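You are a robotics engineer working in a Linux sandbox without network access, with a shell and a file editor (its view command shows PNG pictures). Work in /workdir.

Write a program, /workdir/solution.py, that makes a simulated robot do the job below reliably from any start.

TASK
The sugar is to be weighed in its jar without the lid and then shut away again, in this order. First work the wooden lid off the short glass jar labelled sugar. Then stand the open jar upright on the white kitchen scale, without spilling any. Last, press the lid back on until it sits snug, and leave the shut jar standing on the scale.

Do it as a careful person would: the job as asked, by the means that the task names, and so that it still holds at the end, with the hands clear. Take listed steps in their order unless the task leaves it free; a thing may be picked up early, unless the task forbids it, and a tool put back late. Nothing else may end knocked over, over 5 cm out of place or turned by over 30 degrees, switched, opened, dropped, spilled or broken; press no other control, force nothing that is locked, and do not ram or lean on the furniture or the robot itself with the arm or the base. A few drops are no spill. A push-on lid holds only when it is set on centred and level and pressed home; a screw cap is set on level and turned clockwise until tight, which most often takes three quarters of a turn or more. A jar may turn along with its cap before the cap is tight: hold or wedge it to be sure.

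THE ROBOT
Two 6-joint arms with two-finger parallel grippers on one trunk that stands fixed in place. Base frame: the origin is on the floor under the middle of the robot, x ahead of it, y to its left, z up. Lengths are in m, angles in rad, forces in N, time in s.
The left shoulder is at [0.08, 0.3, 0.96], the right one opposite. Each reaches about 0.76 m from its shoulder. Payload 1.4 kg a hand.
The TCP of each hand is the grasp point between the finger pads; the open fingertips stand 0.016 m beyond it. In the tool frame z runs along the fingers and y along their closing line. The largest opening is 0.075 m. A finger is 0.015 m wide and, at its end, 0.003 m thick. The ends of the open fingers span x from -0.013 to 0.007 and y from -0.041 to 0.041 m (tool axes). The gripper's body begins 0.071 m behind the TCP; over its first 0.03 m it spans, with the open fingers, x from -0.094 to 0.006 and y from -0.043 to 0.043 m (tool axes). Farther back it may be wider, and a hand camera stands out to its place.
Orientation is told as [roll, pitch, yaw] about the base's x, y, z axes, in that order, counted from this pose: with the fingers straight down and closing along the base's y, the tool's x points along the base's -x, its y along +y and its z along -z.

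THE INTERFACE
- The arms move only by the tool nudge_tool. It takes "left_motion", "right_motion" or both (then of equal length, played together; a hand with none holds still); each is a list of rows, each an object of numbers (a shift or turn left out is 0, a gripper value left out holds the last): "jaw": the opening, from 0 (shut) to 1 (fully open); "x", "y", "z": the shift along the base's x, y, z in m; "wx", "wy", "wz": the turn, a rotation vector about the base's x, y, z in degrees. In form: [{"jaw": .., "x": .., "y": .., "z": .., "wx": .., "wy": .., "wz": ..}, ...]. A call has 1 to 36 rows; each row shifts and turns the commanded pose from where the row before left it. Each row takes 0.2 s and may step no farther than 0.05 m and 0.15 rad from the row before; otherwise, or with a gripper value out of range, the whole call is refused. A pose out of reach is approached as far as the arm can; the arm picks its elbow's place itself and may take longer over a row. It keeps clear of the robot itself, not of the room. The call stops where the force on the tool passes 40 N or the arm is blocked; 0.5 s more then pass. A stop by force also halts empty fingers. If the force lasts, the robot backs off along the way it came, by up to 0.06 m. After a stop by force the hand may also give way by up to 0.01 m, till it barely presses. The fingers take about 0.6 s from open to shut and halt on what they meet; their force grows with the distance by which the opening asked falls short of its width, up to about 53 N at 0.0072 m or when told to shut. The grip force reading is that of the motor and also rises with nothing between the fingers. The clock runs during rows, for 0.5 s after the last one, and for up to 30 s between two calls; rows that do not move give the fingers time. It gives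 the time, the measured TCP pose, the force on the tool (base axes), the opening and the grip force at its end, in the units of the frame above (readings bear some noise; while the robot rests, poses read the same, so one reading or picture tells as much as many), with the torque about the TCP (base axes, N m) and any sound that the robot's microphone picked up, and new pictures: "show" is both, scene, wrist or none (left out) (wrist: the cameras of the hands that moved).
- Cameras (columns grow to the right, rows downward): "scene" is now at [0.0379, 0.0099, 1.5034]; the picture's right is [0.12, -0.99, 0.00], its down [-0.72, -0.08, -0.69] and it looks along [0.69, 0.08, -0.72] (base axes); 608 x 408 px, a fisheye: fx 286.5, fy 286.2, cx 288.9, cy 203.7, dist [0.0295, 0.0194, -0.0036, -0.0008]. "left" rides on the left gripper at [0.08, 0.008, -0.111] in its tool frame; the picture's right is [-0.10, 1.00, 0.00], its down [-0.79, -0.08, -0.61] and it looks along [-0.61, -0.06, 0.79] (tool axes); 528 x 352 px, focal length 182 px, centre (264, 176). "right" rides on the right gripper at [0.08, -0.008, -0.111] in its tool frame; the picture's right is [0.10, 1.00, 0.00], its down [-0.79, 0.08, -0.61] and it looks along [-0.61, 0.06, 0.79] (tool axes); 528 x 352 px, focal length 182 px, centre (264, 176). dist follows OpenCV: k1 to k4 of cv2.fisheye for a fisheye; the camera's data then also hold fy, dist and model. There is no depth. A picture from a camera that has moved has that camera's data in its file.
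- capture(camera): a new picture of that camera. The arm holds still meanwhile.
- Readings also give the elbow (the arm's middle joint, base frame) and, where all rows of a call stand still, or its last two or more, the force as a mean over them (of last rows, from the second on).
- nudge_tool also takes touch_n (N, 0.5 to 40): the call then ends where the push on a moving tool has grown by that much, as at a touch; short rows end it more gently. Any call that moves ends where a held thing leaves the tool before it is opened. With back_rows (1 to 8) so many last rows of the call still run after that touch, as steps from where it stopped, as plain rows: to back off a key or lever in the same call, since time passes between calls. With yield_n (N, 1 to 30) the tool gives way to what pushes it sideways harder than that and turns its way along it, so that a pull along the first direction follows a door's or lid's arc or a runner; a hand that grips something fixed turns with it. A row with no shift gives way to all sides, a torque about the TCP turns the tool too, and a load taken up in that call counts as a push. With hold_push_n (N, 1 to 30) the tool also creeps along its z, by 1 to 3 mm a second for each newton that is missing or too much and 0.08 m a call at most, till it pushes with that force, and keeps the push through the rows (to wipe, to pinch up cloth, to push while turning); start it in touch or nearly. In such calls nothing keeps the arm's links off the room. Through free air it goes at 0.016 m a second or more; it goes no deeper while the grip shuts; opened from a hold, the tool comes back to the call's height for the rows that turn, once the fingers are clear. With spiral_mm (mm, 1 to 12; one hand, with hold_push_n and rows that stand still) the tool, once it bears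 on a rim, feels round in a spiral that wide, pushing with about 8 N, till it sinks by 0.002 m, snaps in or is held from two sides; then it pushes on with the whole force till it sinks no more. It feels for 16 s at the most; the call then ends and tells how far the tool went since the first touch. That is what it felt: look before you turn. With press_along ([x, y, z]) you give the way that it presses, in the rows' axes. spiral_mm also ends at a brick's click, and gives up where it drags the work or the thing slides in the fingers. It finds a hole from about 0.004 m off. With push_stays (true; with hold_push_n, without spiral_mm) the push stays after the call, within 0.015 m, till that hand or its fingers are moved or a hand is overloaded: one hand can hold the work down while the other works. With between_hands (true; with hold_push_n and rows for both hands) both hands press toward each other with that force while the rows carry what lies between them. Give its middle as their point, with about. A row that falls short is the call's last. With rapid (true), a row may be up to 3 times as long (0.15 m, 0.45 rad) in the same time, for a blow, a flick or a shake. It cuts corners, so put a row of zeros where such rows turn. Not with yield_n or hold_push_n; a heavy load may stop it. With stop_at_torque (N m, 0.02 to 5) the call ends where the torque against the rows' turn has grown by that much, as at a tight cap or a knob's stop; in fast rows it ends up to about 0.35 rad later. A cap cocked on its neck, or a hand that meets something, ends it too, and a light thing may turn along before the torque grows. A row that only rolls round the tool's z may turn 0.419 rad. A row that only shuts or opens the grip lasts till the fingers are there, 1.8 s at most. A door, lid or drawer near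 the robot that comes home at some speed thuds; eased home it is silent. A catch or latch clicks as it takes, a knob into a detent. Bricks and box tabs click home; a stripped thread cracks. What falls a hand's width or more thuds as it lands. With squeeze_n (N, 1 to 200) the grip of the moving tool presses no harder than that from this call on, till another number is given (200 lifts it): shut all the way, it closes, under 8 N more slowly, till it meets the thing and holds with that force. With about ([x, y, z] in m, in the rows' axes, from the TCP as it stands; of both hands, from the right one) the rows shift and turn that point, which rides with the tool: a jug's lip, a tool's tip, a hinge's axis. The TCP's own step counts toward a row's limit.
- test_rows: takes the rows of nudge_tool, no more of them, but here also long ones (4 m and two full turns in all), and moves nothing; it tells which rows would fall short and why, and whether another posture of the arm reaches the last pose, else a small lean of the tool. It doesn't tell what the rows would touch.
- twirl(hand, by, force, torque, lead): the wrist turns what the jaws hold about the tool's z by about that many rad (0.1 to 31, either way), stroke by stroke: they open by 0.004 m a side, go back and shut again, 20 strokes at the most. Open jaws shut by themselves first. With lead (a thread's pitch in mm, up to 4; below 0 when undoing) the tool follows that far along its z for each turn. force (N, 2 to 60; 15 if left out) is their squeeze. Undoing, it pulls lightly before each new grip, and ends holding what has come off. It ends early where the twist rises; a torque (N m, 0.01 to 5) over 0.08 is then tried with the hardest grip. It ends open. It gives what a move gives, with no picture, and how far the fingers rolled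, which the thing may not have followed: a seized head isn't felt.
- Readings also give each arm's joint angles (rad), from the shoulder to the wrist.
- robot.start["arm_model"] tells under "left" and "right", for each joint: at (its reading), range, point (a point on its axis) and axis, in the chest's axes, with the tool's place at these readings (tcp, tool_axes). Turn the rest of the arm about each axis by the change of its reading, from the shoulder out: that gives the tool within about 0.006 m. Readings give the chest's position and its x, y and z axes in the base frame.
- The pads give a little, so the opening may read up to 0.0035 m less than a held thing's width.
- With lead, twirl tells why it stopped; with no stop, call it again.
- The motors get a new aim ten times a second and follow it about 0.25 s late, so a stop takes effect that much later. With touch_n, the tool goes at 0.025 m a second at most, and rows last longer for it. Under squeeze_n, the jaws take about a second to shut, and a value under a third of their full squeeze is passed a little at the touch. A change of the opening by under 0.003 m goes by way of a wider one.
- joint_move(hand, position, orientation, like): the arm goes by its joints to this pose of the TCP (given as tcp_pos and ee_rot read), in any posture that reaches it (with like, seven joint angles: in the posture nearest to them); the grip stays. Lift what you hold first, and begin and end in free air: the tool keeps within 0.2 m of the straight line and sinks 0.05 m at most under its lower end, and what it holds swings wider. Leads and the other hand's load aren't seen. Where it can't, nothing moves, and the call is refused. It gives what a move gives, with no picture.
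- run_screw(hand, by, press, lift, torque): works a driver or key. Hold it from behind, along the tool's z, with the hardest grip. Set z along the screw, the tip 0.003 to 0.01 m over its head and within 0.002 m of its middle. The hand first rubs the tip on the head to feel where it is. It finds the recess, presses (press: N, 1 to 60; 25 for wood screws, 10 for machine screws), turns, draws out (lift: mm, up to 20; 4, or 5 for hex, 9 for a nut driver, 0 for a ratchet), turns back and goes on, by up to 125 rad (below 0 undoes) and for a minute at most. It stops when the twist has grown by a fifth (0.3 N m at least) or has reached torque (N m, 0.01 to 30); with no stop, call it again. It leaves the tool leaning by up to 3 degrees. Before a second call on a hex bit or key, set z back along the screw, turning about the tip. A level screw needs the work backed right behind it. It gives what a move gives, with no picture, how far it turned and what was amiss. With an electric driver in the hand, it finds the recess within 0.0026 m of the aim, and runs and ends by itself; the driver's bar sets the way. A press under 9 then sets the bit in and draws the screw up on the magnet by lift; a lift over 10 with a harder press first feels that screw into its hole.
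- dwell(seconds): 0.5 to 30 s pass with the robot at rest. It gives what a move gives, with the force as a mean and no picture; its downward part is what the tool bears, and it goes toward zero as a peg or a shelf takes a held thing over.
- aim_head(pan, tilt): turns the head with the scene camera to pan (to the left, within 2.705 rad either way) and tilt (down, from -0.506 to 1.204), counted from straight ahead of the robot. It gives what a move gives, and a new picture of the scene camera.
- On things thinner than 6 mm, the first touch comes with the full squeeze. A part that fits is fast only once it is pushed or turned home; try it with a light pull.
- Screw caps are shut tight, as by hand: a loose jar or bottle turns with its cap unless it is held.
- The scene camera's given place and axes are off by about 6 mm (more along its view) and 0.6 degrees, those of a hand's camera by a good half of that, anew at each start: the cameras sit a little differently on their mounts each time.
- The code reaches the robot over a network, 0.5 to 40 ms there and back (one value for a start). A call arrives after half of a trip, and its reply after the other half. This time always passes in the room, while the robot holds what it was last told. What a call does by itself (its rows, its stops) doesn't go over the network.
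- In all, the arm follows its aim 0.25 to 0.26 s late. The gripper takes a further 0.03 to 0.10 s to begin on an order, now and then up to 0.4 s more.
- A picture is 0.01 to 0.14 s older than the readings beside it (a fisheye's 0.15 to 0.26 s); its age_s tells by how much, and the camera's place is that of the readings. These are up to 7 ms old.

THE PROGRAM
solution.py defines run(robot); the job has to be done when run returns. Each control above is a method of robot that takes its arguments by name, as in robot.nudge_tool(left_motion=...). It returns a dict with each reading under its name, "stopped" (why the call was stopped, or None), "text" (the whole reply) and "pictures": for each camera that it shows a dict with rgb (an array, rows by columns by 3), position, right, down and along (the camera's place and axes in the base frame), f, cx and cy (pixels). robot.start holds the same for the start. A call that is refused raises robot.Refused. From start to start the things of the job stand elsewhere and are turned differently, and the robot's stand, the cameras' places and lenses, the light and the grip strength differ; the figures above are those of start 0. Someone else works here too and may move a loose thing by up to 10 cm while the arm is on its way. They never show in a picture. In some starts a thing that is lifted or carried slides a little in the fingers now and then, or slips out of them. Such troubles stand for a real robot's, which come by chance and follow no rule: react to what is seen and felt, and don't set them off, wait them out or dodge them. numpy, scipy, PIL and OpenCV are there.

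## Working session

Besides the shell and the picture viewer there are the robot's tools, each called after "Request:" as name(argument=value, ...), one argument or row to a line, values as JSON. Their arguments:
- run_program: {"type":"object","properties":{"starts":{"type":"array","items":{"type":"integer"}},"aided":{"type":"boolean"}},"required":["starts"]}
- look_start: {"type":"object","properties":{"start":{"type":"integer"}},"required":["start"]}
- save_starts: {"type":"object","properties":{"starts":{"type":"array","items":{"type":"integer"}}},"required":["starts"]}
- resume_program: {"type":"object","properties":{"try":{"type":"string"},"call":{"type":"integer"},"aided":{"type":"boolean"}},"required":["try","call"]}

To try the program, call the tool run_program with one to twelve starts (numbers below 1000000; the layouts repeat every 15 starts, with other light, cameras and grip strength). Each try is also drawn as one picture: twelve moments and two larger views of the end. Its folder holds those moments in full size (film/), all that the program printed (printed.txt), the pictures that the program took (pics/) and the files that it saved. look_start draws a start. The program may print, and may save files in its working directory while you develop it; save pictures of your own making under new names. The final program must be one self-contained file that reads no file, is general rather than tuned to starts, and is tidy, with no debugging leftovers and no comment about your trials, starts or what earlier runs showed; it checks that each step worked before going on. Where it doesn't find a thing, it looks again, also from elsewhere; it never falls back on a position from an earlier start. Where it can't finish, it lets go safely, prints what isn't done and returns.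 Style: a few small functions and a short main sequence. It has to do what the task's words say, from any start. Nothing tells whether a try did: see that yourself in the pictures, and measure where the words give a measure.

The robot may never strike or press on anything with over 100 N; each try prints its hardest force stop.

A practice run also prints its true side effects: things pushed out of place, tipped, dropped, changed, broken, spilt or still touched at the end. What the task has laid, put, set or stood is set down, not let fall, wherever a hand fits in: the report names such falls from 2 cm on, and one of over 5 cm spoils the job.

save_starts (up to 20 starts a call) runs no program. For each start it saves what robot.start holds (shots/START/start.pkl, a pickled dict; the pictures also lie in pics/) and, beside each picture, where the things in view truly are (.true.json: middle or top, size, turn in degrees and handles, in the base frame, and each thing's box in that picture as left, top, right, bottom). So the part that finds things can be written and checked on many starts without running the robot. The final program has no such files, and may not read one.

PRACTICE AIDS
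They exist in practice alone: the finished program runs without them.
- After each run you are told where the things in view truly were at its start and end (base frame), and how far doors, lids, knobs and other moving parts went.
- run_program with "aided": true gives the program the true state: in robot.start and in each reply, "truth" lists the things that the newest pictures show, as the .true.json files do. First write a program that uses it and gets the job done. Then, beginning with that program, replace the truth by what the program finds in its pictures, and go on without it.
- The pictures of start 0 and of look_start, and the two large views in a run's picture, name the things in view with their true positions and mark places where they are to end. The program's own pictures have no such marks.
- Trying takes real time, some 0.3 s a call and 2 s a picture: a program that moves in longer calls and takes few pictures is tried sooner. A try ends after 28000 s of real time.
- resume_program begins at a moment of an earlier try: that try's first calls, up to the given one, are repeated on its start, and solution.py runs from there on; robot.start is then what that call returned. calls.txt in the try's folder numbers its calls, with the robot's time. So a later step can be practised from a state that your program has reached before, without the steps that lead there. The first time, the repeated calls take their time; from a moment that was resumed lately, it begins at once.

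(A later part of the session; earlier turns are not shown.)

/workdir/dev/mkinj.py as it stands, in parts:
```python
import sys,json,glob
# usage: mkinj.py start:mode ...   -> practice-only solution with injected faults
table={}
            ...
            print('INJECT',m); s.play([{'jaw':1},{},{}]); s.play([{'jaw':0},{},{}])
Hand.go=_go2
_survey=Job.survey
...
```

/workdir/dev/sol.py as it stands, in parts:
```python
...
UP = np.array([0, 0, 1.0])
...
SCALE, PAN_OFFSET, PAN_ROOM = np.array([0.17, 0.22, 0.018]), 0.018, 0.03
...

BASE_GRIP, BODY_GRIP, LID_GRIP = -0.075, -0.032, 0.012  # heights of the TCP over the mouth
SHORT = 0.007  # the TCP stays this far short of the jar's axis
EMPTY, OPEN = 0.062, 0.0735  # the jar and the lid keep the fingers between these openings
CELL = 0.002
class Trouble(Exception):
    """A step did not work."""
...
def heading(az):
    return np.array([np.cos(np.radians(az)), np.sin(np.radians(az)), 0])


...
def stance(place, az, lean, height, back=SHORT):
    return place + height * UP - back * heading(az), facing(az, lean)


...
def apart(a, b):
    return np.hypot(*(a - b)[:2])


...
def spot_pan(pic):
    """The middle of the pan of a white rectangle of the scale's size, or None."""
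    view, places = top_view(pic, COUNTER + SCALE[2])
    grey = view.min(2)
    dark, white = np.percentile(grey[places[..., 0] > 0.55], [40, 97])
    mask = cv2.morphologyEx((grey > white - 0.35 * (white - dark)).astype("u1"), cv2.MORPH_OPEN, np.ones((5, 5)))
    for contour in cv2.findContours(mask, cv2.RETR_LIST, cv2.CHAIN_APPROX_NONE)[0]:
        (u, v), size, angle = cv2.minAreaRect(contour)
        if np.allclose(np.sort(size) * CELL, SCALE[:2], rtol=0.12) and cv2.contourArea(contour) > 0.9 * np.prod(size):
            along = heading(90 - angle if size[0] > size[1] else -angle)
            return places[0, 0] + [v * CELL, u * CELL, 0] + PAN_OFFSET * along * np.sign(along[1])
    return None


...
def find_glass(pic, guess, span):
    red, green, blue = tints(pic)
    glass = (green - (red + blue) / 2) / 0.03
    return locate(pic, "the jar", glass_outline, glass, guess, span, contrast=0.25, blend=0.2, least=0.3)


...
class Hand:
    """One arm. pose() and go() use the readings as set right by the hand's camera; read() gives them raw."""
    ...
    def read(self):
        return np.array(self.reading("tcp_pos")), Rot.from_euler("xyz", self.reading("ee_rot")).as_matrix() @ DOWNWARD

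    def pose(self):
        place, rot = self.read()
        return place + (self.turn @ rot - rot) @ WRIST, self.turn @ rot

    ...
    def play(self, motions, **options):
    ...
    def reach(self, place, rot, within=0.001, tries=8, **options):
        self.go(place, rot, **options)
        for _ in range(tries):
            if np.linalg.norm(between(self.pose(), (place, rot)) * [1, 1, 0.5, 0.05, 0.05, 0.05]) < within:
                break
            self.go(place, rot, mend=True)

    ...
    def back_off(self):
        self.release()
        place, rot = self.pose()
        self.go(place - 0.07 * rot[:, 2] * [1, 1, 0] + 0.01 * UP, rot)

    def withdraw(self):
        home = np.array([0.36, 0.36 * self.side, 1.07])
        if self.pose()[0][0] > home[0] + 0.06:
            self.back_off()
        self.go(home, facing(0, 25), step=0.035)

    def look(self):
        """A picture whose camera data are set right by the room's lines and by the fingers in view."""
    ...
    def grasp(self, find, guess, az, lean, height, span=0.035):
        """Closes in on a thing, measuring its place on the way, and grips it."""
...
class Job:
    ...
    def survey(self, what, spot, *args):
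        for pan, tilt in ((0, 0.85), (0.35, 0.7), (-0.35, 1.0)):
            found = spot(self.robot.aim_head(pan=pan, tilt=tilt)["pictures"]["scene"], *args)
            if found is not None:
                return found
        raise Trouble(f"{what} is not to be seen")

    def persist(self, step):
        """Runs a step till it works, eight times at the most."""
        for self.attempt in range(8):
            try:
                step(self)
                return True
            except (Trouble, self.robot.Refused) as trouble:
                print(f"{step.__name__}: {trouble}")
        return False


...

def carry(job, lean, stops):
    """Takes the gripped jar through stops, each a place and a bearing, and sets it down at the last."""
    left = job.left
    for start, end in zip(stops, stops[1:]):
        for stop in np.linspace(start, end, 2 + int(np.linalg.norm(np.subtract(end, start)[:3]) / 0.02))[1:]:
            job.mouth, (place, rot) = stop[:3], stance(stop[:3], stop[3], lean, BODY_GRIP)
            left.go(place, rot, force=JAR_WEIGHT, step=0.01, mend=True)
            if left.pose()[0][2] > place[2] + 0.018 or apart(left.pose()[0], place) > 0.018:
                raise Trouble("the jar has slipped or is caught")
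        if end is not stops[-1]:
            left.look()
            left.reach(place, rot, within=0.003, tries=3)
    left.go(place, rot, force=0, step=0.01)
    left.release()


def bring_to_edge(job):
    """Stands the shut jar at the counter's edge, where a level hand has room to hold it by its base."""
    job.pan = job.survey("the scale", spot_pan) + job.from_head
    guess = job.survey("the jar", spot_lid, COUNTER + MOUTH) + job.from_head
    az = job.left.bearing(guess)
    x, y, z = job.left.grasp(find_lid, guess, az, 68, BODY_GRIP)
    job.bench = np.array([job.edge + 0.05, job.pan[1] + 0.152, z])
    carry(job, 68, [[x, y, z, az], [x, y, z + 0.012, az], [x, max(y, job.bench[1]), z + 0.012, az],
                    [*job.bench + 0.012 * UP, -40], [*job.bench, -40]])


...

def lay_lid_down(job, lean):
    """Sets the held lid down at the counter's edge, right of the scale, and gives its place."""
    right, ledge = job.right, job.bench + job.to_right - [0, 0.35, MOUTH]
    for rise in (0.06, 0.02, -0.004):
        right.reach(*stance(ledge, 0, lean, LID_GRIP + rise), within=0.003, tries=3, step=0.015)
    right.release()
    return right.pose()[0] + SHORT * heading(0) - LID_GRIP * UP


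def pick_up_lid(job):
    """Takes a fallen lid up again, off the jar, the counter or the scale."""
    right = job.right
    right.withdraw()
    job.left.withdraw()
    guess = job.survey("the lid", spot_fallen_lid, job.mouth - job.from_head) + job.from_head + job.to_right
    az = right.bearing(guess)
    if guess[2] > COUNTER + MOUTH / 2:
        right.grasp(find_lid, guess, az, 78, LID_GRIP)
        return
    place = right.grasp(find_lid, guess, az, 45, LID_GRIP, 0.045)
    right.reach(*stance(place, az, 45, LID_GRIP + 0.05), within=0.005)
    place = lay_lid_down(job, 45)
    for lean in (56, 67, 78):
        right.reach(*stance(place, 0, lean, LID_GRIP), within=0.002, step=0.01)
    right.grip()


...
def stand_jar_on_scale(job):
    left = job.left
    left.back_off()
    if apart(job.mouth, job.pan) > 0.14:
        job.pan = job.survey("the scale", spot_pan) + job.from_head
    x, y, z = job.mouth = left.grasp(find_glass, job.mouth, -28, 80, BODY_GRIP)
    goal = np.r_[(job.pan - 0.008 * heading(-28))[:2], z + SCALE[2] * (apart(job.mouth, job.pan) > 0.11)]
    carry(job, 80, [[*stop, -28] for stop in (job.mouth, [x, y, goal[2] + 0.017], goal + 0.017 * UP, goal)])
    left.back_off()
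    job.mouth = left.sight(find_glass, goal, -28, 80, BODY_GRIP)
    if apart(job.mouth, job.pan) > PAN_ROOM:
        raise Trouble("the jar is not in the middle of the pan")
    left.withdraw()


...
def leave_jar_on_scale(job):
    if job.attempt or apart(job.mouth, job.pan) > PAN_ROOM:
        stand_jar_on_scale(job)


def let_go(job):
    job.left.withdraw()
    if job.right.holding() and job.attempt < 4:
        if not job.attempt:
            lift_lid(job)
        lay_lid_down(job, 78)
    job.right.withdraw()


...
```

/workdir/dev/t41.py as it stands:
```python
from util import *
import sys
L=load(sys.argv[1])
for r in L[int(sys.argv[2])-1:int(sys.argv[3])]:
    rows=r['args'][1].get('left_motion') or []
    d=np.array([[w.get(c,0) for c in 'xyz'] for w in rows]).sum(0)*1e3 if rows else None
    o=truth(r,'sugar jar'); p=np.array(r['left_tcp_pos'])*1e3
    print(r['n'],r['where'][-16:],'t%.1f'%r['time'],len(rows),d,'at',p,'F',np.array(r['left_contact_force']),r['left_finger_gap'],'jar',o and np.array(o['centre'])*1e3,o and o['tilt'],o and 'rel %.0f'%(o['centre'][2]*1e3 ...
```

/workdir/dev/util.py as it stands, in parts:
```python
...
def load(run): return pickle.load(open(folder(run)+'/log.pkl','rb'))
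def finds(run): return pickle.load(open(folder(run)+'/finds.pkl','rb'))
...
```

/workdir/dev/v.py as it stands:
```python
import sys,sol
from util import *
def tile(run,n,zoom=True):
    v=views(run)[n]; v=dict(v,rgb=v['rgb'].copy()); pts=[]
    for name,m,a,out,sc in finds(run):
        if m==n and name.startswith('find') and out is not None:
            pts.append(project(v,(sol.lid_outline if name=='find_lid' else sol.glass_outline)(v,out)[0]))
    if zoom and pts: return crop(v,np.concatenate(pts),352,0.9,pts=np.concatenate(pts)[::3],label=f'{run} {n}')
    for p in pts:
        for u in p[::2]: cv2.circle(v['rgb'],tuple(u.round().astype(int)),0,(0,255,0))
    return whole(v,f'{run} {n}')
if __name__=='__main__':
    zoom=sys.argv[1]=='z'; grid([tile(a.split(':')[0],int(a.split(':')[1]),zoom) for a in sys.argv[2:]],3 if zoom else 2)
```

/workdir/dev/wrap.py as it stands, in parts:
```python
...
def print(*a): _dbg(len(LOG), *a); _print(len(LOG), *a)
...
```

View /workdir/view/s.png

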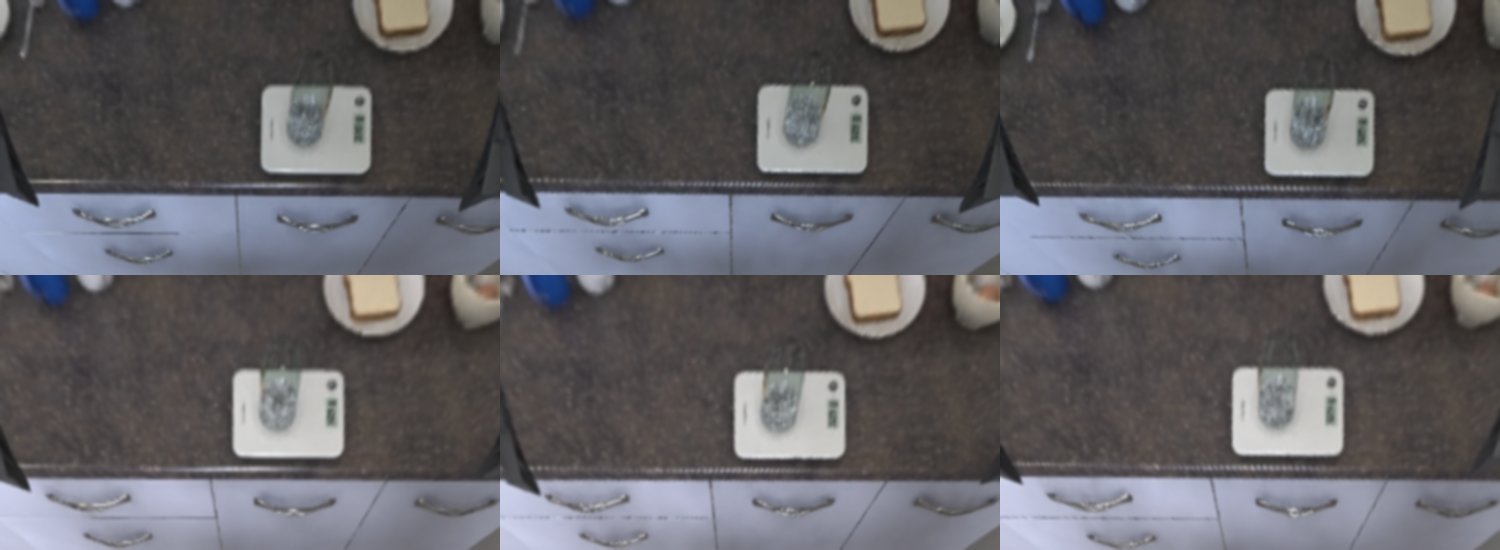

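```bash
cd /workdir/dev; cp sol.py sol_025.py; python - <<'EOF'
s=open('sol.py').read()
def rep(a,b):
    global s
    assert s.count(a)==1,(s.count(a),a); s=s.replace(a,b)
rep("""        if np.allclose(np.sort(size) * CELL, SCALE[:2], rtol=0.12) and cv2.contourArea(contour) > 0.9 * np.prod(size):
""","""        area = cv2.contourArea(cv2.convexHull(contour))
        if np.allclose(np.sort(size) * CELL, SCALE[:2], rtol=0.12) and area > 0.9 * np.prod(size):
""")
rep("""BASE_GRIP, BODY_GRIP, LID_GRIP = -0.075, -0.032, 0.012  # heights of the TCP over the mouth
""","""BASE_GRIP, BODY_GRIP, LID_GRIP, TIP_GRIP = -0.075, -0.032, 0.012, 0.022  # heights of the TCP over the mouth
""")
rep("""def carry(job, lean, stops):
""","""def check_hold(left, az):
    \"\"\"Looks whether the jar still sits in the fingers where it was gripped.\"\"\"
    pic, mouth = left.look(), left.pose()[0] + SHORT * heading(az) - BODY_GRIP * UP
    if find_glass(pic, mouth - 0.02 * UP, 0.025)[2] < mouth[2] - 0.018:
        raise Trouble("the jar has slipped")


def carry(job, lean, stops):
""")
rep("""            if left.pose()[0][2] > place[2] + 0.018 or apart(left.pose()[0], place) > 0.018:
                raise Trouble("the jar has slipped or is caught")
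""","""            if apart(left.pose()[0], place) > 0.018:
                raise Trouble("the jar is caught")
            if left.pose()[0][2] > place[2] + 0.012:
                check_hold(left, stop[3])
""")
rep("""    job.pan = job.survey("the scale", spot_pan) + job.from_head
    guess = job.survey("the jar\"""","""    job.find_pan()
    guess = job.survey("the jar\"""")
rep("""    def persist(self, step):
""","""    def find_pan(self):
        self.pan = self.survey("the scale", spot_pan) + self.from_head
        return self.pan

    def persist(self, step):
""")
rep("""def lay_lid_down(job, lean):
""","""def lay_lid_down(job, lean, height):
""")
rep("""stance(ledge, 0, lean, LID_GRIP + rise)""","""stance(ledge, 0, lean, height + rise)""")
rep("""    return right.pose()[0] + SHORT * heading(0) - LID_GRIP * UP
""","""    return right.pose()[0] + SHORT * heading(0) - height * UP
""")
rep("""    place = right.grasp(find_lid, guess, az, 45, LID_GRIP, 0.045)
    right.reach(*stance(place, az, 45, LID_GRIP + 0.05), within=0.005)
    place = lay_lid_down(job, 45)
    for lean in (56, 67, 78):
        right.reach(*stance(place, 0, lean, LID_GRIP), within=0.002, step=0.01)
""","""    if apart(guess, job.pan) > 0.14 and job.attempt % 2:
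        az += 40  # askew, a finger finds room between the lid and the scale's side
    place = right.grasp(find_lid, guess, az, 45, TIP_GRIP, 0.045)
    right.reach(*stance(place, az, 45, TIP_GRIP + 0.05), within=0.005)
    place = lay_lid_down(job, 45, TIP_GRIP)
    for lean, height in zip((56, 67, 78), np.linspace(TIP_GRIP, LID_GRIP, 5)[1:]):
        right.reach(*stance(place, 0, lean, height), within=0.002, step=0.01)
""")
rep("""    left.back_off()
    if apart(job.mouth, job.pan) > 0.14:
        job.pan = job.survey("the scale", spot_pan) + job.from_head
    x, y, z""","""    left.withdraw() if job.attempt else left.back_off()
    job.find_pan()
    x, y, z""")
rep("""    if apart(job.mouth, job.pan) > PAN_ROOM:
        raise Trouble("the jar is not in the middle of the pan")
    left.withdraw()
""","""    left.withdraw()
    if apart(job.mouth, job.find_pan()) > PAN_ROOM:
        raise Trouble("the jar is not in the middle of the pan")
""")
rep("""    if job.attempt or apart(job.mouth, job.pan) > PAN_ROOM:""","""    if job.attempt or apart(job.mouth, job.find_pan()) > PAN_ROOM:""")
rep("lay_lid_down(job, 78)","lay_lid_down(job, 78, LID_GRIP)")
open('sol.py','w').write(s)

s=open('mkinj.py').read()
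s=s.replace("""Hand.go=_go2""","""    if m and m.startswith('edge') and s.name=='left' and w.startswith('stand_jar_on_scale/carry') and not _fired:
        if s.job.mouth[1]-s.job.pan[1]-0.092<0.04:
            _fired.append(1); p,r=s.pose(); p[1]+=s.job.pan[1]+0.092+float(m[4:])/1e3-s.job.mouth[1]; p[2]=s.job.mouth[2]+BODY_GRIP; s.reach(p,r,within=.003)
            print('INJECT',m); s.play([{'jaw':1},{},{}])
Hand.go=_go2""")
open('mkinj.py','w').write(s)
EOF
python mkinj.py 1:mid 2:park 5:edge10 9:edge25 10:move120 12:move-60
```

```text
{(0.67, 0.19): 'mid', (0.67, 0.07): 'park', (0.62, 0.2): 'edge10', (0.57, 0.24): 'edge25', (0.64, 0.1): 'move120', (0.65, 0.14): 'move-60'}
```

Request:
run_program(
  starts=[1,2,5,9,10,12],
  aided=true,
)

```text
start 1: the program ran to its end; ended at 227 s after 184 calls; force stops 0; side effects: none; picture: runs/027_start1/film.png
truly, at the start (base frame, m): sugar jar middle [0.672, 0.193, 0.934], turned 143.0 degrees; kitchen scale pan top [0.68, -0.112, 0.898], turned 0.0 degrees; sugar jar lid middle [0.672, 0.193, 0.987], turned 143.0 degrees; kitchen scale middle [0.68, -0.13, 0.889], turned 0.0 degrees; cutlery drawer middle [0.798, 0.335, 0.743], slid to 0.0 (shut 0.0, open 0.4)
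truly, at the end (base frame, m): sugar jar middle [0.678, -0.109, 0.952], turned 115.0 degrees; kitchen scale pan top [0.68, -0.112, 0.898], turned 0.0 degrees; sugar jar lid middle [0.678, -0.109, 1.005], turned 105.0 degrees; kitchen scale middle [0.68, -0.13, 0.889], turned 0.0 degrees; kitchen scale tare button middle [0.735, -0.216, 0.899], slid to -0.0 (shut 0.0, open 0.002)
truly, parts that move: cutlery drawer slides from 0 (shut) to 400 (open) mm: 0 at the start, 0 to 0 on the way, 0 at the end; kitchen scale tare button slides from 0 (shut) to 2 (open) mm: -0 at the start, -0 to -0 on the way, -0 at the end; kettle switch turns from 0 (shut) to 14 (open) degrees: 0 at the start, 0 to 0 on the way, 0 at the end; toaster cancel button slides from 0 (shut) to 2 (open) mm: -0 at the start, -0 to -0 on the way, -0 at the end; left food cupboard door turns from 0 (shut) to 95 (open) degrees: 0 at the start, 0 to 0 on the way, 0 at the end
81 INJECT mid
82 hold_lid_aside: the right hand has nothing in its grip
184 Done: the shut jar stands on the scale.

start 2: the program ran to its end; ended at 211 s after 181 calls; force stops 0; side effects: none; picture: runs/027_start2/film.png
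truly, at the start (base frame, m): sugar jar middle [0.67, 0.072, 0.934], turned -42.0 degrees; kitchen scale pan top [0.63, -0.112, 0.898], turned 0.0 degrees; kitchen scale middle [0.63, -0.13, 0.889], turned 0.0 degrees; sugar jar lid middle [0.67, 0.072, 0.987], turned -42.0 degrees; cutlery drawer middle [0.748, 0.335, 0.743], slid to 0.0 (shut 0.0, open 0.4)
truly, at the end (base frame, m): sugar jar middle [0.619, -0.103, 0.952], turned -62.0 degrees; kitchen scale pan top [0.63, -0.112, 0.898], turned 0.0 degrees; sugar jar lid middle [0.619, -0.103, 1.005], turned -131.0 degrees; kitchen scale tare button middle [0.685, -0.216, 0.899], slid to -0.0 (shut 0.0, open 0.002); kitchen scale middle [0.63, -0.13, 0.889], turned 0.0 degrees
truly, parts that move: cutlery drawer slides from 0 (shut) to 400 (open) mm: 0 at the start, 0 to 0 on the way, 0 at the end; kitchen scale tare button slides from 0 (shut) to 2 (open) mm: -0 at the start, -0 to -0 on the way, -0 at the end; kettle switch turns from 0 (shut) to 14 (open) degrees: 0 at the start, 0 to 0 on the way, 0 at the end; toaster cancel button slides from 0 (shut) to 2 (open) mm: -0 at the start, -0 to -0 on the way, -0 at the end; left food cupboard door turns from 0 (shut) to 95 (open) degrees: 0 at the start, 0 to 0 on the way, 0 at the end
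70 INJECT park
71 hold_lid_aside: the right hand has nothing in its grip
181 Done: the shut jar stands on the scale.

start 5: the program ran to its end; ended at 253 s after 199 calls; force stops 0; side effects: jar sugar broken; spilled 109 ml or g; spilled 109 ml, and the words allow no drop; something was spilt; picture: runs/027_start5/film.png
truly, at the start (base frame, m): sugar jar middle [0.619, 0.2, 0.934], turned 13.0 degrees; kitchen scale pan top [0.63, -0.112, 0.898], turned 0.0 degrees; sugar jar lid middle [0.619, 0.2, 0.987], turned 13.0 degrees; kitchen scale middle [0.63, -0.13, 0.889], turned 0.0 degrees; kitchen scale tare button middle [0.685, -0.216, 0.899], slid to -0.0 (shut 0.0, open 0.002); cutlery drawer middle [0.748, 0.335, 0.743], slid to 0.0 (shut 0.0, open 0.4)
truly, at the end (base frame, m): kitchen scale pan top [0.63, -0.112, 0.898], turned 0.0 degrees; sugar jar lid middle [0.587, -0.3, 0.89], turned -87.0 degrees; kitchen scale middle [0.63, -0.13, 0.889], turned 0.0 degrees; kitchen scale tare button middle [0.685, -0.216, 0.899], slid to -0.0 (shut 0.0, open 0.002)
truly, parts that move: kitchen scale tare button slides from 0 (shut) to 2 (open) mm: -0 at the start, -0 to -0 on the way, -0 at the end; cutlery drawer slides from 0 (shut) to 400 (open) mm: 0 at the start, 0 to 0 on the way, 0 at the end; kettle switch turns from 0 (shut) to 14 (open) degrees: 0 at the start, 0 to 0 on the way, 0 at the end; toaster browning dial turns from 0 (shut) to 250 (open) degrees: 100 at the start, 100 to 100 on the way, 100 at the end; left food cupboard door turns from 0 (shut) to 95 (open) degrees: -0 at the start, -0 to -0 on the way, -0 at the end
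107 INJECT edge10
108 stand_jar_on_scale: the left hand has nothing in its grip
123 stand_jar_on_scale: the jar is not where it was expected
133 stand_jar_on_scale: the jar is not where it was expected
142 stand_jar_on_scale: the jar is not where it was expected
155 stand_jar_on_scale: the jar is not where it was expected
165 stand_jar_on_scale: the jar is not where it was expected
174 stand_jar_on_scale: the jar is not where it was expected
183 stand_jar_on_scale: the jar is not where it was expected
199 Not done: stand jar on scale, press lid on, leave jar on scale

start 9: the program ran to its end; ended at 238 s after 204 calls; force stops 0; side effects: none; picture: runs/027_start9/film.png
truly, at the start (base frame, m): sugar jar middle [0.571, 0.242, 0.934], turned -156.0 degrees; kitchen scale pan top [0.63, -0.062, 0.898], turned 0.0 degrees; sugar jar lid middle [0.571, 0.242, 0.987], turned -156.0 degrees; kitchen scale tare button middle [0.685, -0.166, 0.899], slid to -0.0 (shut 0.0, open 0.002); kitchen scale middle [0.63, -0.08, 0.889], turned 0.0 degrees; cutlery drawer middle [0.748, 0.385, 0.743], slid to 0.0 (shut 0.0, open 0.4)
truly, at the end (base frame, m): sugar jar middle [0.63, -0.057, 0.952], turned 152.0 degrees; kitchen scale pan top [0.63, -0.062, 0.898], turned 0.0 degrees; sugar jar lid middle [0.63, -0.057, 1.005], turned 167.0 degrees; kitchen scale tare button middle [0.685, -0.166, 0.899], slid to -0.0 (shut 0.0, open 0.002); kitchen scale middle [0.63, -0.08, 0.889], turned 0.0 degrees
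truly, parts that move: kitchen scale tare button slides from 0 (shut) to 2 (open) mm: -0 at the start, -0 to -0 on the way, -0 at the end; cutlery drawer slides from 0 (shut) to 400 (open) mm: 0 at the start, 0 to 0 on the way, 0 at the end; kettle switch turns from 0 (shut) to 14 (open) degrees: 0 at the start, 0 to 0 on the way, 0 at the end; toaster browning dial turns from 0 (shut) to 250 (open) degrees: 100 at the start, 100 to 100 on the way, 100 at the end
64 hold_lid_aside: stopped in row 4 (right hand): the held thing left the tool; the commanded pose is now the measured one
118 INJECT edge25
119 stand_jar_on_scale: the left hand has nothing in its grip
132 stand_jar_on_scale: the jar is not where it was expected
204 Done: the shut jar stands on the scale.

start 10: the program ran to its end; ended at 170 s after 146 calls; force stops 0; side effects: none; picture: runs/027_start10/film.png
truly, at the start (base frame, m): sugar jar middle [0.641, 0.103, 0.934], turned 87.0 degrees; kitchen scale pan top [0.68, -0.062, 0.898], turned 0.0 degrees; sugar jar lid middle [0.641, 0.103, 0.987], turned 87.0 degrees; kitchen scale middle [0.68, -0.08, 0.889], turned 0.0 degrees; kitchen scale tare button middle [0.735, -0.166, 0.899], slid to -0.0 (shut 0.0, open 0.002); cutlery drawer middle [0.798, 0.385, 0.743], slid to 0.0 (shut 0.0, open 0.4)
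truly, at the end (base frame, m): sugar jar middle [0.672, -0.055, 0.952], turned 59.0 degrees; kitchen scale pan top [0.68, -0.062, 0.898], turned 0.0 degrees; sugar jar lid middle [0.672, -0.055, 1.005], turned 23.0 degrees; kitchen scale tare button middle [0.735, -0.166, 0.899], slid to -0.0 (shut 0.0, open 0.002); kitchen scale middle [0.68, -0.08, 0.889], turned 0.0 degrees
truly, parts that move: kitchen scale tare button slides from 0 (shut) to 2 (open) mm: -0 at the start, -0 to -0 on the way, -0 at the end; cutlery drawer slides from 0 (shut) to 400 (open) mm: 0 at the start, 0 to 0 on the way, 0 at the end; kettle switch turns from 0 (shut) to 14 (open) degrees: 0 at the start, 0 to 0 on the way, 0 at the end; toaster browning dial turns from 0 (shut) to 250 (open) degrees: 100 at the start, 100 to 100 on the way, 100 at the end
11 INJECT move120
146 Done: the shut jar stands on the scale.

start 12: the program ran to its end; ended at 209 s after 179 calls; force stops 0; side effects: none; picture: runs/027_start12/film.png
truly, at the start (base frame, m): sugar jar middle [0.646, 0.136, 0.934], turned -42.0 degrees; kitchen scale pan top [0.63, -0.112, 0.898], turned 0.0 degrees; kitchen scale middle [0.63, -0.13, 0.889], turned 0.0 degrees; sugar jar lid middle [0.646, 0.136, 0.987], turned -42.0 degrees; cutlery drawer middle [0.748, 0.335, 0.743], slid to 0.0 (shut 0.0, open 0.4)
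truly, at the end (base frame, m): sugar jar middle [0.63, -0.107, 0.952], turned -13.0 degrees; kitchen scale pan top [0.63, -0.112, 0.898], turned 0.0 degrees; sugar jar lid middle [0.63, -0.107, 1.005], turned -47.0 degrees; kitchen scale tare button middle [0.685, -0.216, 0.899], slid to -0.0 (shut 0.0, open 0.002); kitchen scale middle [0.63, -0.13, 0.889], turned 0.0 degrees
truly, parts that move: cutlery drawer slides from 0 (shut) to 400 (open) mm: 0 at the start, 0 to 0 on the way, 0 at the end; kettle switch turns from 0 (shut) to 14 (open) degrees: 0 at the start, 0 to 0 on the way, 0 at the end; kitchen scale tare button slides from 0 (shut) to 2 (open) mm: -0 at the start, -0 to -0 on the way, -0 at the end; kettle lid turns from 0 (shut) to 82 (open) degrees: -0 at the start, -0 to -0 on the way, -0 at the end; toaster browning dial turns from 0 (shut) to 250 (open) degrees: 100 at the start, 100 to 100 on the way, 100 at the end
11 INJECT move-60
21 work_lid_off: the lid is not where it was expected
179 Done: the shut jar stands on the scale.
```

```bash
cd /workdir/dev; sed -i 's/array(\[/[/g' /workdir/runs/027*/debug.txt; for s in 5 9; do echo == $s; awk '/INJECT/{p=1} p' /workdir/runs/027_start$s/debug.txt | cut -c1-200 | head -18; done; echo == 12; awk '/INJECT/{p=1} p' /workdir/runs/027_start12/debug.txt | cut -c1-200 | head -14; python t41.py 027_start5 106 124; python t41.py 027_start9 118 135
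```

```text
== 5
107 INJECT edge10
108 stand_jar_on_scale: the left hand has nothing in its grip
       spot_pan [ 640. -116.  898.] 0.00
113 stand_jar_on_scale/grasp/sight left t 126 [ 512.9   54.4 1070. ] az -28 th 85.8 roll -0.3 turn [ 0.8 -1.8 -0.3] gap 0.0748 [('jar', [588.,  21., 985.]), 18), ('lid', [ 628., -276., 1025.]), 3)]
       find_glass [625.2  13.7 994.9] 0.54
117 stand_jar_on_scale/grasp left t 130 [569.1  42.8 976.7] az -29 th 80.3 roll 0.2 turn [ 0.8 -1.7 -0.6] gap 0.0748 [('jar', [588.,  21., 985.]), 18), ('lid', [ 628., -276., 1025.]), 3)]
       find_glass [620.9  12.2 999.5] 0.34
123 stand_jar_on_scale/grasp left t 135 [596.5  28.  968.5] az -27 th 80.5 roll 0.3 turn [ 0.9 -1.9 -0.2] gap 0.0748 [('jar', [596.,  22., 984.]), 18), ('lid', [ 628., -277., 1025.]), 3)]
       find_glass None 0.29
123 stand_jar_on_scale: the jar is not where it was expected
   !! 125 stand_jar_on_scale/withdraw/go None ['heard: crash']
       spot_pan [ 640. -115.  898.] 0.00
128 stand_jar_on_scale/grasp/sight left t 143 [ 501.7   50.4 1026.9] az -29 th 79.4 roll -1.2 turn [ 0.7 -1.8 -0.5] gap 0.0748 [('jar', [  8352., -19701., -59959.]), 88), ('lid', [ 628., -277., 1025.]
       find_glass None 0.28
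130 stand_jar_on_scale/grasp/sight left t 145 [ 452.9   80.4 1053.5] az -29 th 79.9 roll -0.9 turn [ 0.8 -2.1 -0.5] gap 0.0748 [('jar', [  8352., -19701., -59959.]), 88), ('lid', [ 628., -277., 1025.]
       find_glass [ 682.5  -12.9 1021.9] 0.42
133 stand_jar_on_scale/grasp left t 150 [ 625.2   17.  1000.4] az -28 th 79.5 roll 0.1 turn [ 0.9 -1.7 -0.8] gap 0.0748 [('jar', [  8352., -19701., -59959.]), 88), ('lid', [ 628., -277., 1025.]), 3)]
       find_glass None 0.28
== 9
118 INJECT edge25
119 stand_jar_on_scale: the left hand has nothing in its grip
       spot_pan [622. -60. 898.] 0.00
124 stand_jar_on_scale/grasp/sight left t 145 [ 511.3  102.2 1071.6] az -28 th 86.8 roll 0.8 turn [ 0.2 -0.2 -0.4] gap 0.075 [('jar', [597.,  75., 984.]), 17), ('lid', [ 623., -223., 1025.]), 7)]
       find_glass [607.1  73.8 996.7] 0.52
128 stand_jar_on_scale/grasp left t 149 [550.2 103.5 975.8] az -28 th 79.6 roll -0.2 turn [ 0.1  0.2 -0.6] gap 0.075 [('jar', [597.,  75., 984.]), 17), ('lid', [ 623., -223., 1025.]), 7)]
       find_glass [ 624.3   66.7 1002.5] 0.34
132 stand_jar_on_scale/grasp left t 152 [599.6  81.3 970.5] az -27 th 80.0 roll 0.2 turn [ 0.1 -0.1 -0.3] gap 0.075 [('jar', [602.,  76., 984.]), 17), ('lid', [ 623., -223., 1025.]), 7)]
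       find_glass None 0.25
132 stand_jar_on_scale: the jar is not where it was expected
       spot_pan [622. -60. 898.] 0.00
137 stand_jar_on_scale/grasp/sight left t 160 [ 505.   105.7 1038.7] az -28 th 80.4 roll 0.0 turn [ 0.1 -0.3 -0.3] gap 0.075 [('jar', [593.,  81., 977.]), 0), ('lid', [ 623., -224., 1026.]), 7)]
       find_glass [594.7  78.6 982. ] 0.48
139 stand_jar_on_scale/grasp left t 163 [535.5 105.9 960.5] az -28 th 79.2 roll -0.3 turn [ 0.  -0.1 -0.4] gap 0.075 [('jar', [593.,  81., 977.]), 0), ('lid', [ 623., -224., 1026.]), 7)]
       find_glass [596.8  78.1 979.9] 0.62
142 stand_jar_on_scale/grasp left t 165 [571.4  92.3 947.1] az -28 th 80.2 roll 0.3 turn [ 0.1 -0.4 -0.4] gap 0.075 [('jar', [593.,  81., 977.]), 0), ('lid', [ 623., -224., 1026.]), 7)]
       find_glass [598.6  77.8 981. ] 0.56
150 stand_jar_on_scale/carry left t 173 [585.6  84.5 954.7] az -28 th 74.8 roll -0.5 turn [ 0.2 -0.6 -0.2] gap 0.0714 [('jar', [588.,  84., 980.]), 6), ('lid', [ 623., -224., 1026.]), 7)]
== 12
11 INJECT move-60
13 work_lid_off/bring_to_edge/grasp/sight left t 20 [582.2  94.4 996.6] az -22 th 67.6 roll -1.8 turn [ 0.3  3.1 -0.2] gap 0.075 [('jar', [658., 130., 977.]), 0), ('lid', [658., 130., 977.]), 0)]
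       find_lid [699.2  73.  993.3] 0.37
16 work_lid_off/bring_to_edge/grasp left t 23 [636.9  94.4 973.7] az -22 th 68.1 roll -0.1 turn [ 0.3  3.2 -0.5] gap 0.0749 [('jar', [710., 135., 977.]), 0), ('lid', [710., 135., 977.]), 0)]
       find_lid [738.5  73.1 993.5] 0.25
21 work_lid_off/bring_to_edge/grasp left t 27 [710.3  83.  958.8] az -21 th 67.8 roll 0.0 turn [ 0.2  3.3 -0.6] gap 0.0749 [('jar', [765., 149., 977.]), 0), ('lid', [765., 149., 977.]), 0)]
       find_lid None 0.01
21 work_lid_off: the lid is not where it was expected
       spot_pan [ 638. -123.  898.] 0.00
       spot_lid [780. 138. 977.] 0.00
28 work_lid_off/bring_to_edge/grasp/sight left t 38 [657.  180.7 977.9] az -11 th 66.1 roll -0.6 turn [-0.3  2.9 -0.1] gap 0.075 [('jar', [765., 150., 977.]), 0), ('lid', [765., 150., 977.]), 0)]
       find_lid [761.8 143.9 981.5] 0.66
31 work_lid_off/bring_to_edge/grasp left t 41 [697.  157.8 954. ] az -12 th 66.4 roll 0.4 turn [-0.2  3.4 -0.2] gap 0.075 [('jar', [765., 150., 977.]), 0), ('lid', [765., 150., 977.]), 0)]
       find_lid [756.9 144.4 979.5] 0.56
106 n_scale/carry/go t115.0 3 [  5.2 -19.7 -19.8] at [594.8  10.  973.7] F [-5.6  4.2 -3.2] 0.0702 jar [595.   9. 967.] 1 rel -7 
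107 e/carry/reach/go t115.7 1 [ -1.1 -12.5  -0. ] at [594.   -3.6 976. ] F [-5.8  4.1 -3.7] 0.0702 jar [594.  -5. 968.] 1 rel -8 
108 r_on_scale/carry t117.2 3 [0. 0. 0.] at [601.6  -4.5 993.8] F [-3.1  1.8 -3.2] 0.0748 jar [595.   3. 950.] 7 rel -44 
109 draw/back_off/go t118.5 4 [-55.1  31.1  26.5] at [ 550.1   21.3 1030.4] F [ 7.5 -3.9 -1.6] 0.0748 jar [588.  21. 942.] 18 rel -88 
110 cale/withdraw/go t121.3 11 [-186.2  329.1   64.7] at [ 360.7  350.2 1100.6] F [-3.6 -1.1 -4.3] 0.0748 jar [588.  21. 942.] 18 rel -159 
111 /find_pan/survey t122.3 0 None at [ 360.7  350.2 1100.7] F [-1.8 -1.5 -3.1] 0.0748 jar [588.  21. 942.] 18 rel -159 
112 e/grasp/sight/go t124.8 10 [ 151.4 -299.3  -41.1] at [ 511.5   54.5 1065.3] F [-2.1  2.   1.4] 0.0748 jar [588.  21. 942.] 18 rel -123 
113 grasp/sight/look t125.5 1 [0. 0. 0.] at [ 511.5   54.5 1065.2] F [-0.8  1.6  0.8] 0.0748 jar [588.  21. 942.] 18 rel -123 
114 e/grasp/reach/go t127.6 5 [ 60.7 -12.9 -57.1] at [ 569.1   39.7 1001.6] F [-5.7  1.7  1.3] 0.0748 jar [588.  21. 942.] 18 rel -60 
115 e/grasp/reach/go t128.5 2 [ -3.5   4.2 -31.3] at [568.2  42.1 978.6] F [-1.5  0.1  1.6] 0.0748 jar [588.  21. 942.] 18 rel -37 
116 e/grasp/reach/go t129.2 1 [-2.6  1.8 -8.3] at [567.8  43.7 972.2] F [ 0.1 -0.6  0.7] 0.0748 jar [588.  21. 942.] 18 rel -30 
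117 scale/grasp/look t130.0 1 [0. 0. 0.] at [567.7  43.7 972.2] F [-1.   0.2  2. ] 0.0748 jar [588.  21. 942.] 18 rel -30 
118 e/grasp/reach/go t131.2 2 [ 27.2 -16.8  -7.3] at [593.3  29.7 963.4] F [-7.9  4.7  0.2] 0.0748 jar [597.  22. 941.] 18 rel -22 
119 e/grasp/reach/go t131.9 1 [-0.4 -2.6 -0.4] at [594.7  28.1 963.3] F [-1.2  2.1  0.3] 0.0748 jar [596.  22. 941.] 18 rel -22 
120 e/grasp/reach/go t132.6 1 [-1.8 -1.  -0.3] at [594.6  27.8 963.4] F [-0.7  2.3  0.7] 0.0748 jar [596.  22. 941.] 18 rel -22 
121 e/grasp/reach/go t133.3 1 [-1.7 -0.7 -0.4] at [594.5  27.8 963.4] F [1.6 0.6 1.8] 0.0748 jar [596.  22. 941.] 18 rel -22 
122 e/grasp/reach/go t134.0 1 [-1.6 -0.7 -0.4] at [594.   27.4 963.5] F [ 1.2 -0.6  1.1] 0.0748 jar [596.  22. 941.] 18 rel -22 
123 scale/grasp/look t134.8 1 [0. 0. 0.] at [594.   27.4 963.5] F [1.9 0.7 2.1] 0.0748 jar [596.  22. 941.] 18 rel -22 
124 draw/back_off/go t136.2 4 [-60.3  31.8  10.5] at [530.2  55.4 959.9] F [ 7.7 -0.8 -1. ] 0.0748 jar [463.  77. 828.] 149 rel -132 
118 e/carry/reach/go t135.3 1 [-1.1  0.8 -0. ] at [591.9  59.5 978. ] F [-3.7  1.  -3.8] 0.0703 jar [594.  60. 964.] 1 rel -14 
119 r_on_scale/carry t136.4 3 [0. 0. 0.] at [597.1  59.4 990. ] F [-2.2  1.1 -3.1] 0.075 jar [592.  68. 946.] 11 rel -44 
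120 draw/back_off/go t137.7 4 [-56.6  32.5  16.6] at [ 546.8   85.1 1028.4] F [ 7.  -3.7  0. ] 0.075 jar [596.  75. 941.] 16 rel -87 
121 cale/withdraw/go t140.5 10 [-175.2  268.2   70.1] at [ 368.2  354.  1101.7] F [ 0.5 -1.3 -0.1] 0.075 jar [597.  75. 941.] 17 rel -161 
122 /find_pan/survey t141.5 0 None at [ 368.4  353.9 1101.8] F [-2.2 -2.3 -2.1] 0.075 jar [597.  75. 941.] 17 rel -161 
123 e/grasp/sight/go t143.9 9 [ 141.9 -253.2  -36.7] at [ 512.3  104.5 1071.1] F [-0.2 -0.5  3.9] 0.075 jar [597.  75. 941.] 17 rel -130 
124 grasp/sight/look t144.6 1 [0. 0. 0.] at [ 511.9  103.7 1071.2] F [-0.6  0.3  2.4] 0.075 jar [597.  75. 941.] 17 rel -130 
125 e/grasp/reach/go t146.2 4 [ 47.9  -0.7 -57.1] at [ 555.5  102.9 1007.3] F [-4.   1.4  2.4] 0.075 jar [597.  75. 941.] 17 rel -66 
126 e/grasp/reach/go t147.2 2 [ -5.3   2.7 -31. ] at [553.2 103.6 984.5] F [-2.5  0.3 -1.4] 0.075 jar [597.  75. 941.] 17 rel -44 
127 e/grasp/reach/go t147.9 1 [-3.   2.  -8.2] at [551.5 105.4 976.5] F [-1.  -0.9  0.6] 0.075 jar [597.  75. 941.] 17 rel -36 
128 scale/grasp/look t148.6 1 [0. 0. 0.] at [551.5 105.4 976.5] F [-0.2 -0.2  0.6] 0.075 jar [597.  75. 941.] 17 rel -36 
129 e/grasp/reach/go t150.0 3 [ 48.8 -23.   -5.1] at [598.2  84.2 969.6] F [-7.2  2.8  0.1] 0.075 jar [604.  76. 941.] 17 rel -29 
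130 e/grasp/reach/go t150.8 1 [ 0.9 -1.6  1.6] at [600.4  83.  969.7] F [-8.2  4.1  0.8] 0.075 jar [604.  76. 941.] 17 rel -29 
131 e/grasp/reach/go t151.5 1 [-1.3 -0.4  1.5] at [600.   82.1 970.4] F [-0.5  1.1  1.3] 0.075 jar [602.  76. 941.] 17 rel -29 
132 scale/grasp/look t152.2 1 [0. 0. 0.] at [600.   82.1 970.4] F [-1.5  0.3  0.9] 0.075 jar [602.  76. 941.] 17 rel -29 
133 draw/back_off/go t153.6 4 [-60.2  31.3   9.2] at [541.4 112.4 972.3] F [ 4.8 -2.3  0.1] 0.075 jar [593.  81. 934.] 0 rel -38 
134 cale/withdraw/go t156.1 10 [-179.1  246.1   89.5] at [ 359.8  356.2 1065.7] F [-5.7 -1.5 -6. ] 0.075 jar [593.  81. 934.] 0 rel -132 
135 /find_pan/survey t157.2 0 None at [ 359.8  356.5 1066. ] F [-2.3  0.1 -2.9] 0.075 jar [593.  81. 934.] 0 rel -132 
```

```bash
cd /workdir/dev; cat > t46.py <<'EOF'
from util import *
import os,sys,collections
R=collections.defaultdict(list)
for d in sorted(sum([glob.glob('/workdir/runs/'+a) for a in sys.argv[1:]],[])):
    run=os.path.basename(d); L=load(run)
    for name,n,a,out,sc in finds(run):
        if name in('find_lid','find_glass') and out is not None:
            w=L[n-1]['where'].replace('/look','').split('/'); R[name,'/'.join(w[-2:]),a[1]].append((round(sc,2),run[1:3]+'_'+run[9:],n))
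for k,v in sorted(R.items()): v.sort(); print(k,len(v),'med',v[len(v)//2][0],' '.join('%.2f(%s:%d)'%x for x in v[:4]))
EOF
python t46.py '024*' '025*' '026*' '027*'; python v.py w 027_start5:113 027_start5:117 027_start9:124 027_start12:13
```

```text
('find_glass', 'carry/check_hold', 0.025) 8 med 0.45 0.30(27_10:31) 0.37(27_2:134) 0.39(27_5:105) 0.45(27_10:96)
('find_glass', 'grasp/sight', 0.035) 32 med 0.58 0.46(25_28:106) 0.48(24_22:99) 0.48(26_5:99) 0.48(26_5:118)
('find_glass', 'grasp/sight', 0.11) 6 med 0.42 0.40(27_5:172) 0.40(27_5:181) 0.41(27_5:140) 0.42(27_5:130)
('find_glass', 'press_lid_on/centre_lid', 0.012) 36 med 0.37 0.30(24_21:175) 0.31(24_21:134) 0.32(24_21:173) 0.32(24_21:210)
('find_glass', 'press_lid_on/centre_lid', 0.015) 29 med 0.61 0.46(25_27:134) 0.52(25_27:131) 0.55(25_21:171) 0.55(25_3:128)
('find_glass', 'press_lid_on/centre_lid', 0.04) 13 med 0.62 0.56(27_10:123) 0.58(25_24:131) 0.58(25_28:197) 0.60(25_27:128)
('find_glass', 'press_lid_on/sight', 0.035) 23 med 0.63 0.35(24_21:207) 0.40(24_21:168) 0.49(24_24:223) 0.57(26_9:116)
('find_glass', 'stand_jar_on_scale/grasp', 0.01) 30 med 0.55 0.49(24_21:94) 0.49(25_21:112) 0.51(25_29:117) 0.52(24_24:140)
('find_glass', 'stand_jar_on_scale/grasp', 0.03) 33 med 0.62 0.32(27_5:151) 0.34(27_5:117) 0.34(27_9:128) 0.57(27_2:119)
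('find_glass', 'stand_jar_on_scale/sight', 0.035) 20 med 0.66 0.62(25_24:121) 0.62(25_27:118) 0.63(26_9:109) 0.64(24_21:119)
('find_lid', 'bring_to_edge/grasp', 0.01) 26 med 0.52 0.41(26_9:19) 0.45(24_19:19) 0.45(24_24:79) 0.46(24_24:46)
('find_lid', 'bring_to_edge/grasp', 0.03) 27 med 0.56 0.25(27_12:16) 0.49(27_1:15) 0.50(25_24:16) 0.50(26_1:15)
('find_lid', 'grasp/sight', 0.035) 51 med 0.81 0.35(27_10:13) 0.37(27_12:13) 0.39(24_19:57) 0.58(24_0:12)
('find_lid', 'grasp/sight', 0.045) 12 med 0.73 0.68(26_2:137) 0.68(26_2:146) 0.69(26_2:165) 0.70(26_2:105)
('find_lid', 'pick_up_lid/grasp', 0.01) 11 med 0.61 0.46(26_2:96) 0.46(26_2:158) 0.47(26_2:186) 0.48(26_2:128)
('find_lid', 'pick_up_lid/grasp', 0.03) 14 med 0.57 0.51(26_2:176) 0.52(26_2:139) 0.53(26_2:148) 0.53(27_9:78)
('find_lid', 'press_lid_on/centre_lid', 0.025) 78 med 0.81 0.45(24_21:171) 0.58(24_21:173) 0.58(24_21:175) 0.65(24_21:182)
('find_lid', 'press_lid_on/sight', 0.035) 16 med 0.75 0.69(24_18:135) 0.69(25_24:149) 0.70(26_1:298) 0.73(27_9:201)
('find_lid', 'work_lid_off/grasp', 0.01) 22 med 0.43 0.29(25_28:62) 0.36(24_24:118) 0.37(24_18:63) 0.39(24_19:70)
('find_lid', 'work_lid_off/grasp', 0.03) 22 med 0.53 0.39(24_19:60) 0.45(25_24:69) 0.50(24_18:60) 0.51(25_21:85)
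```

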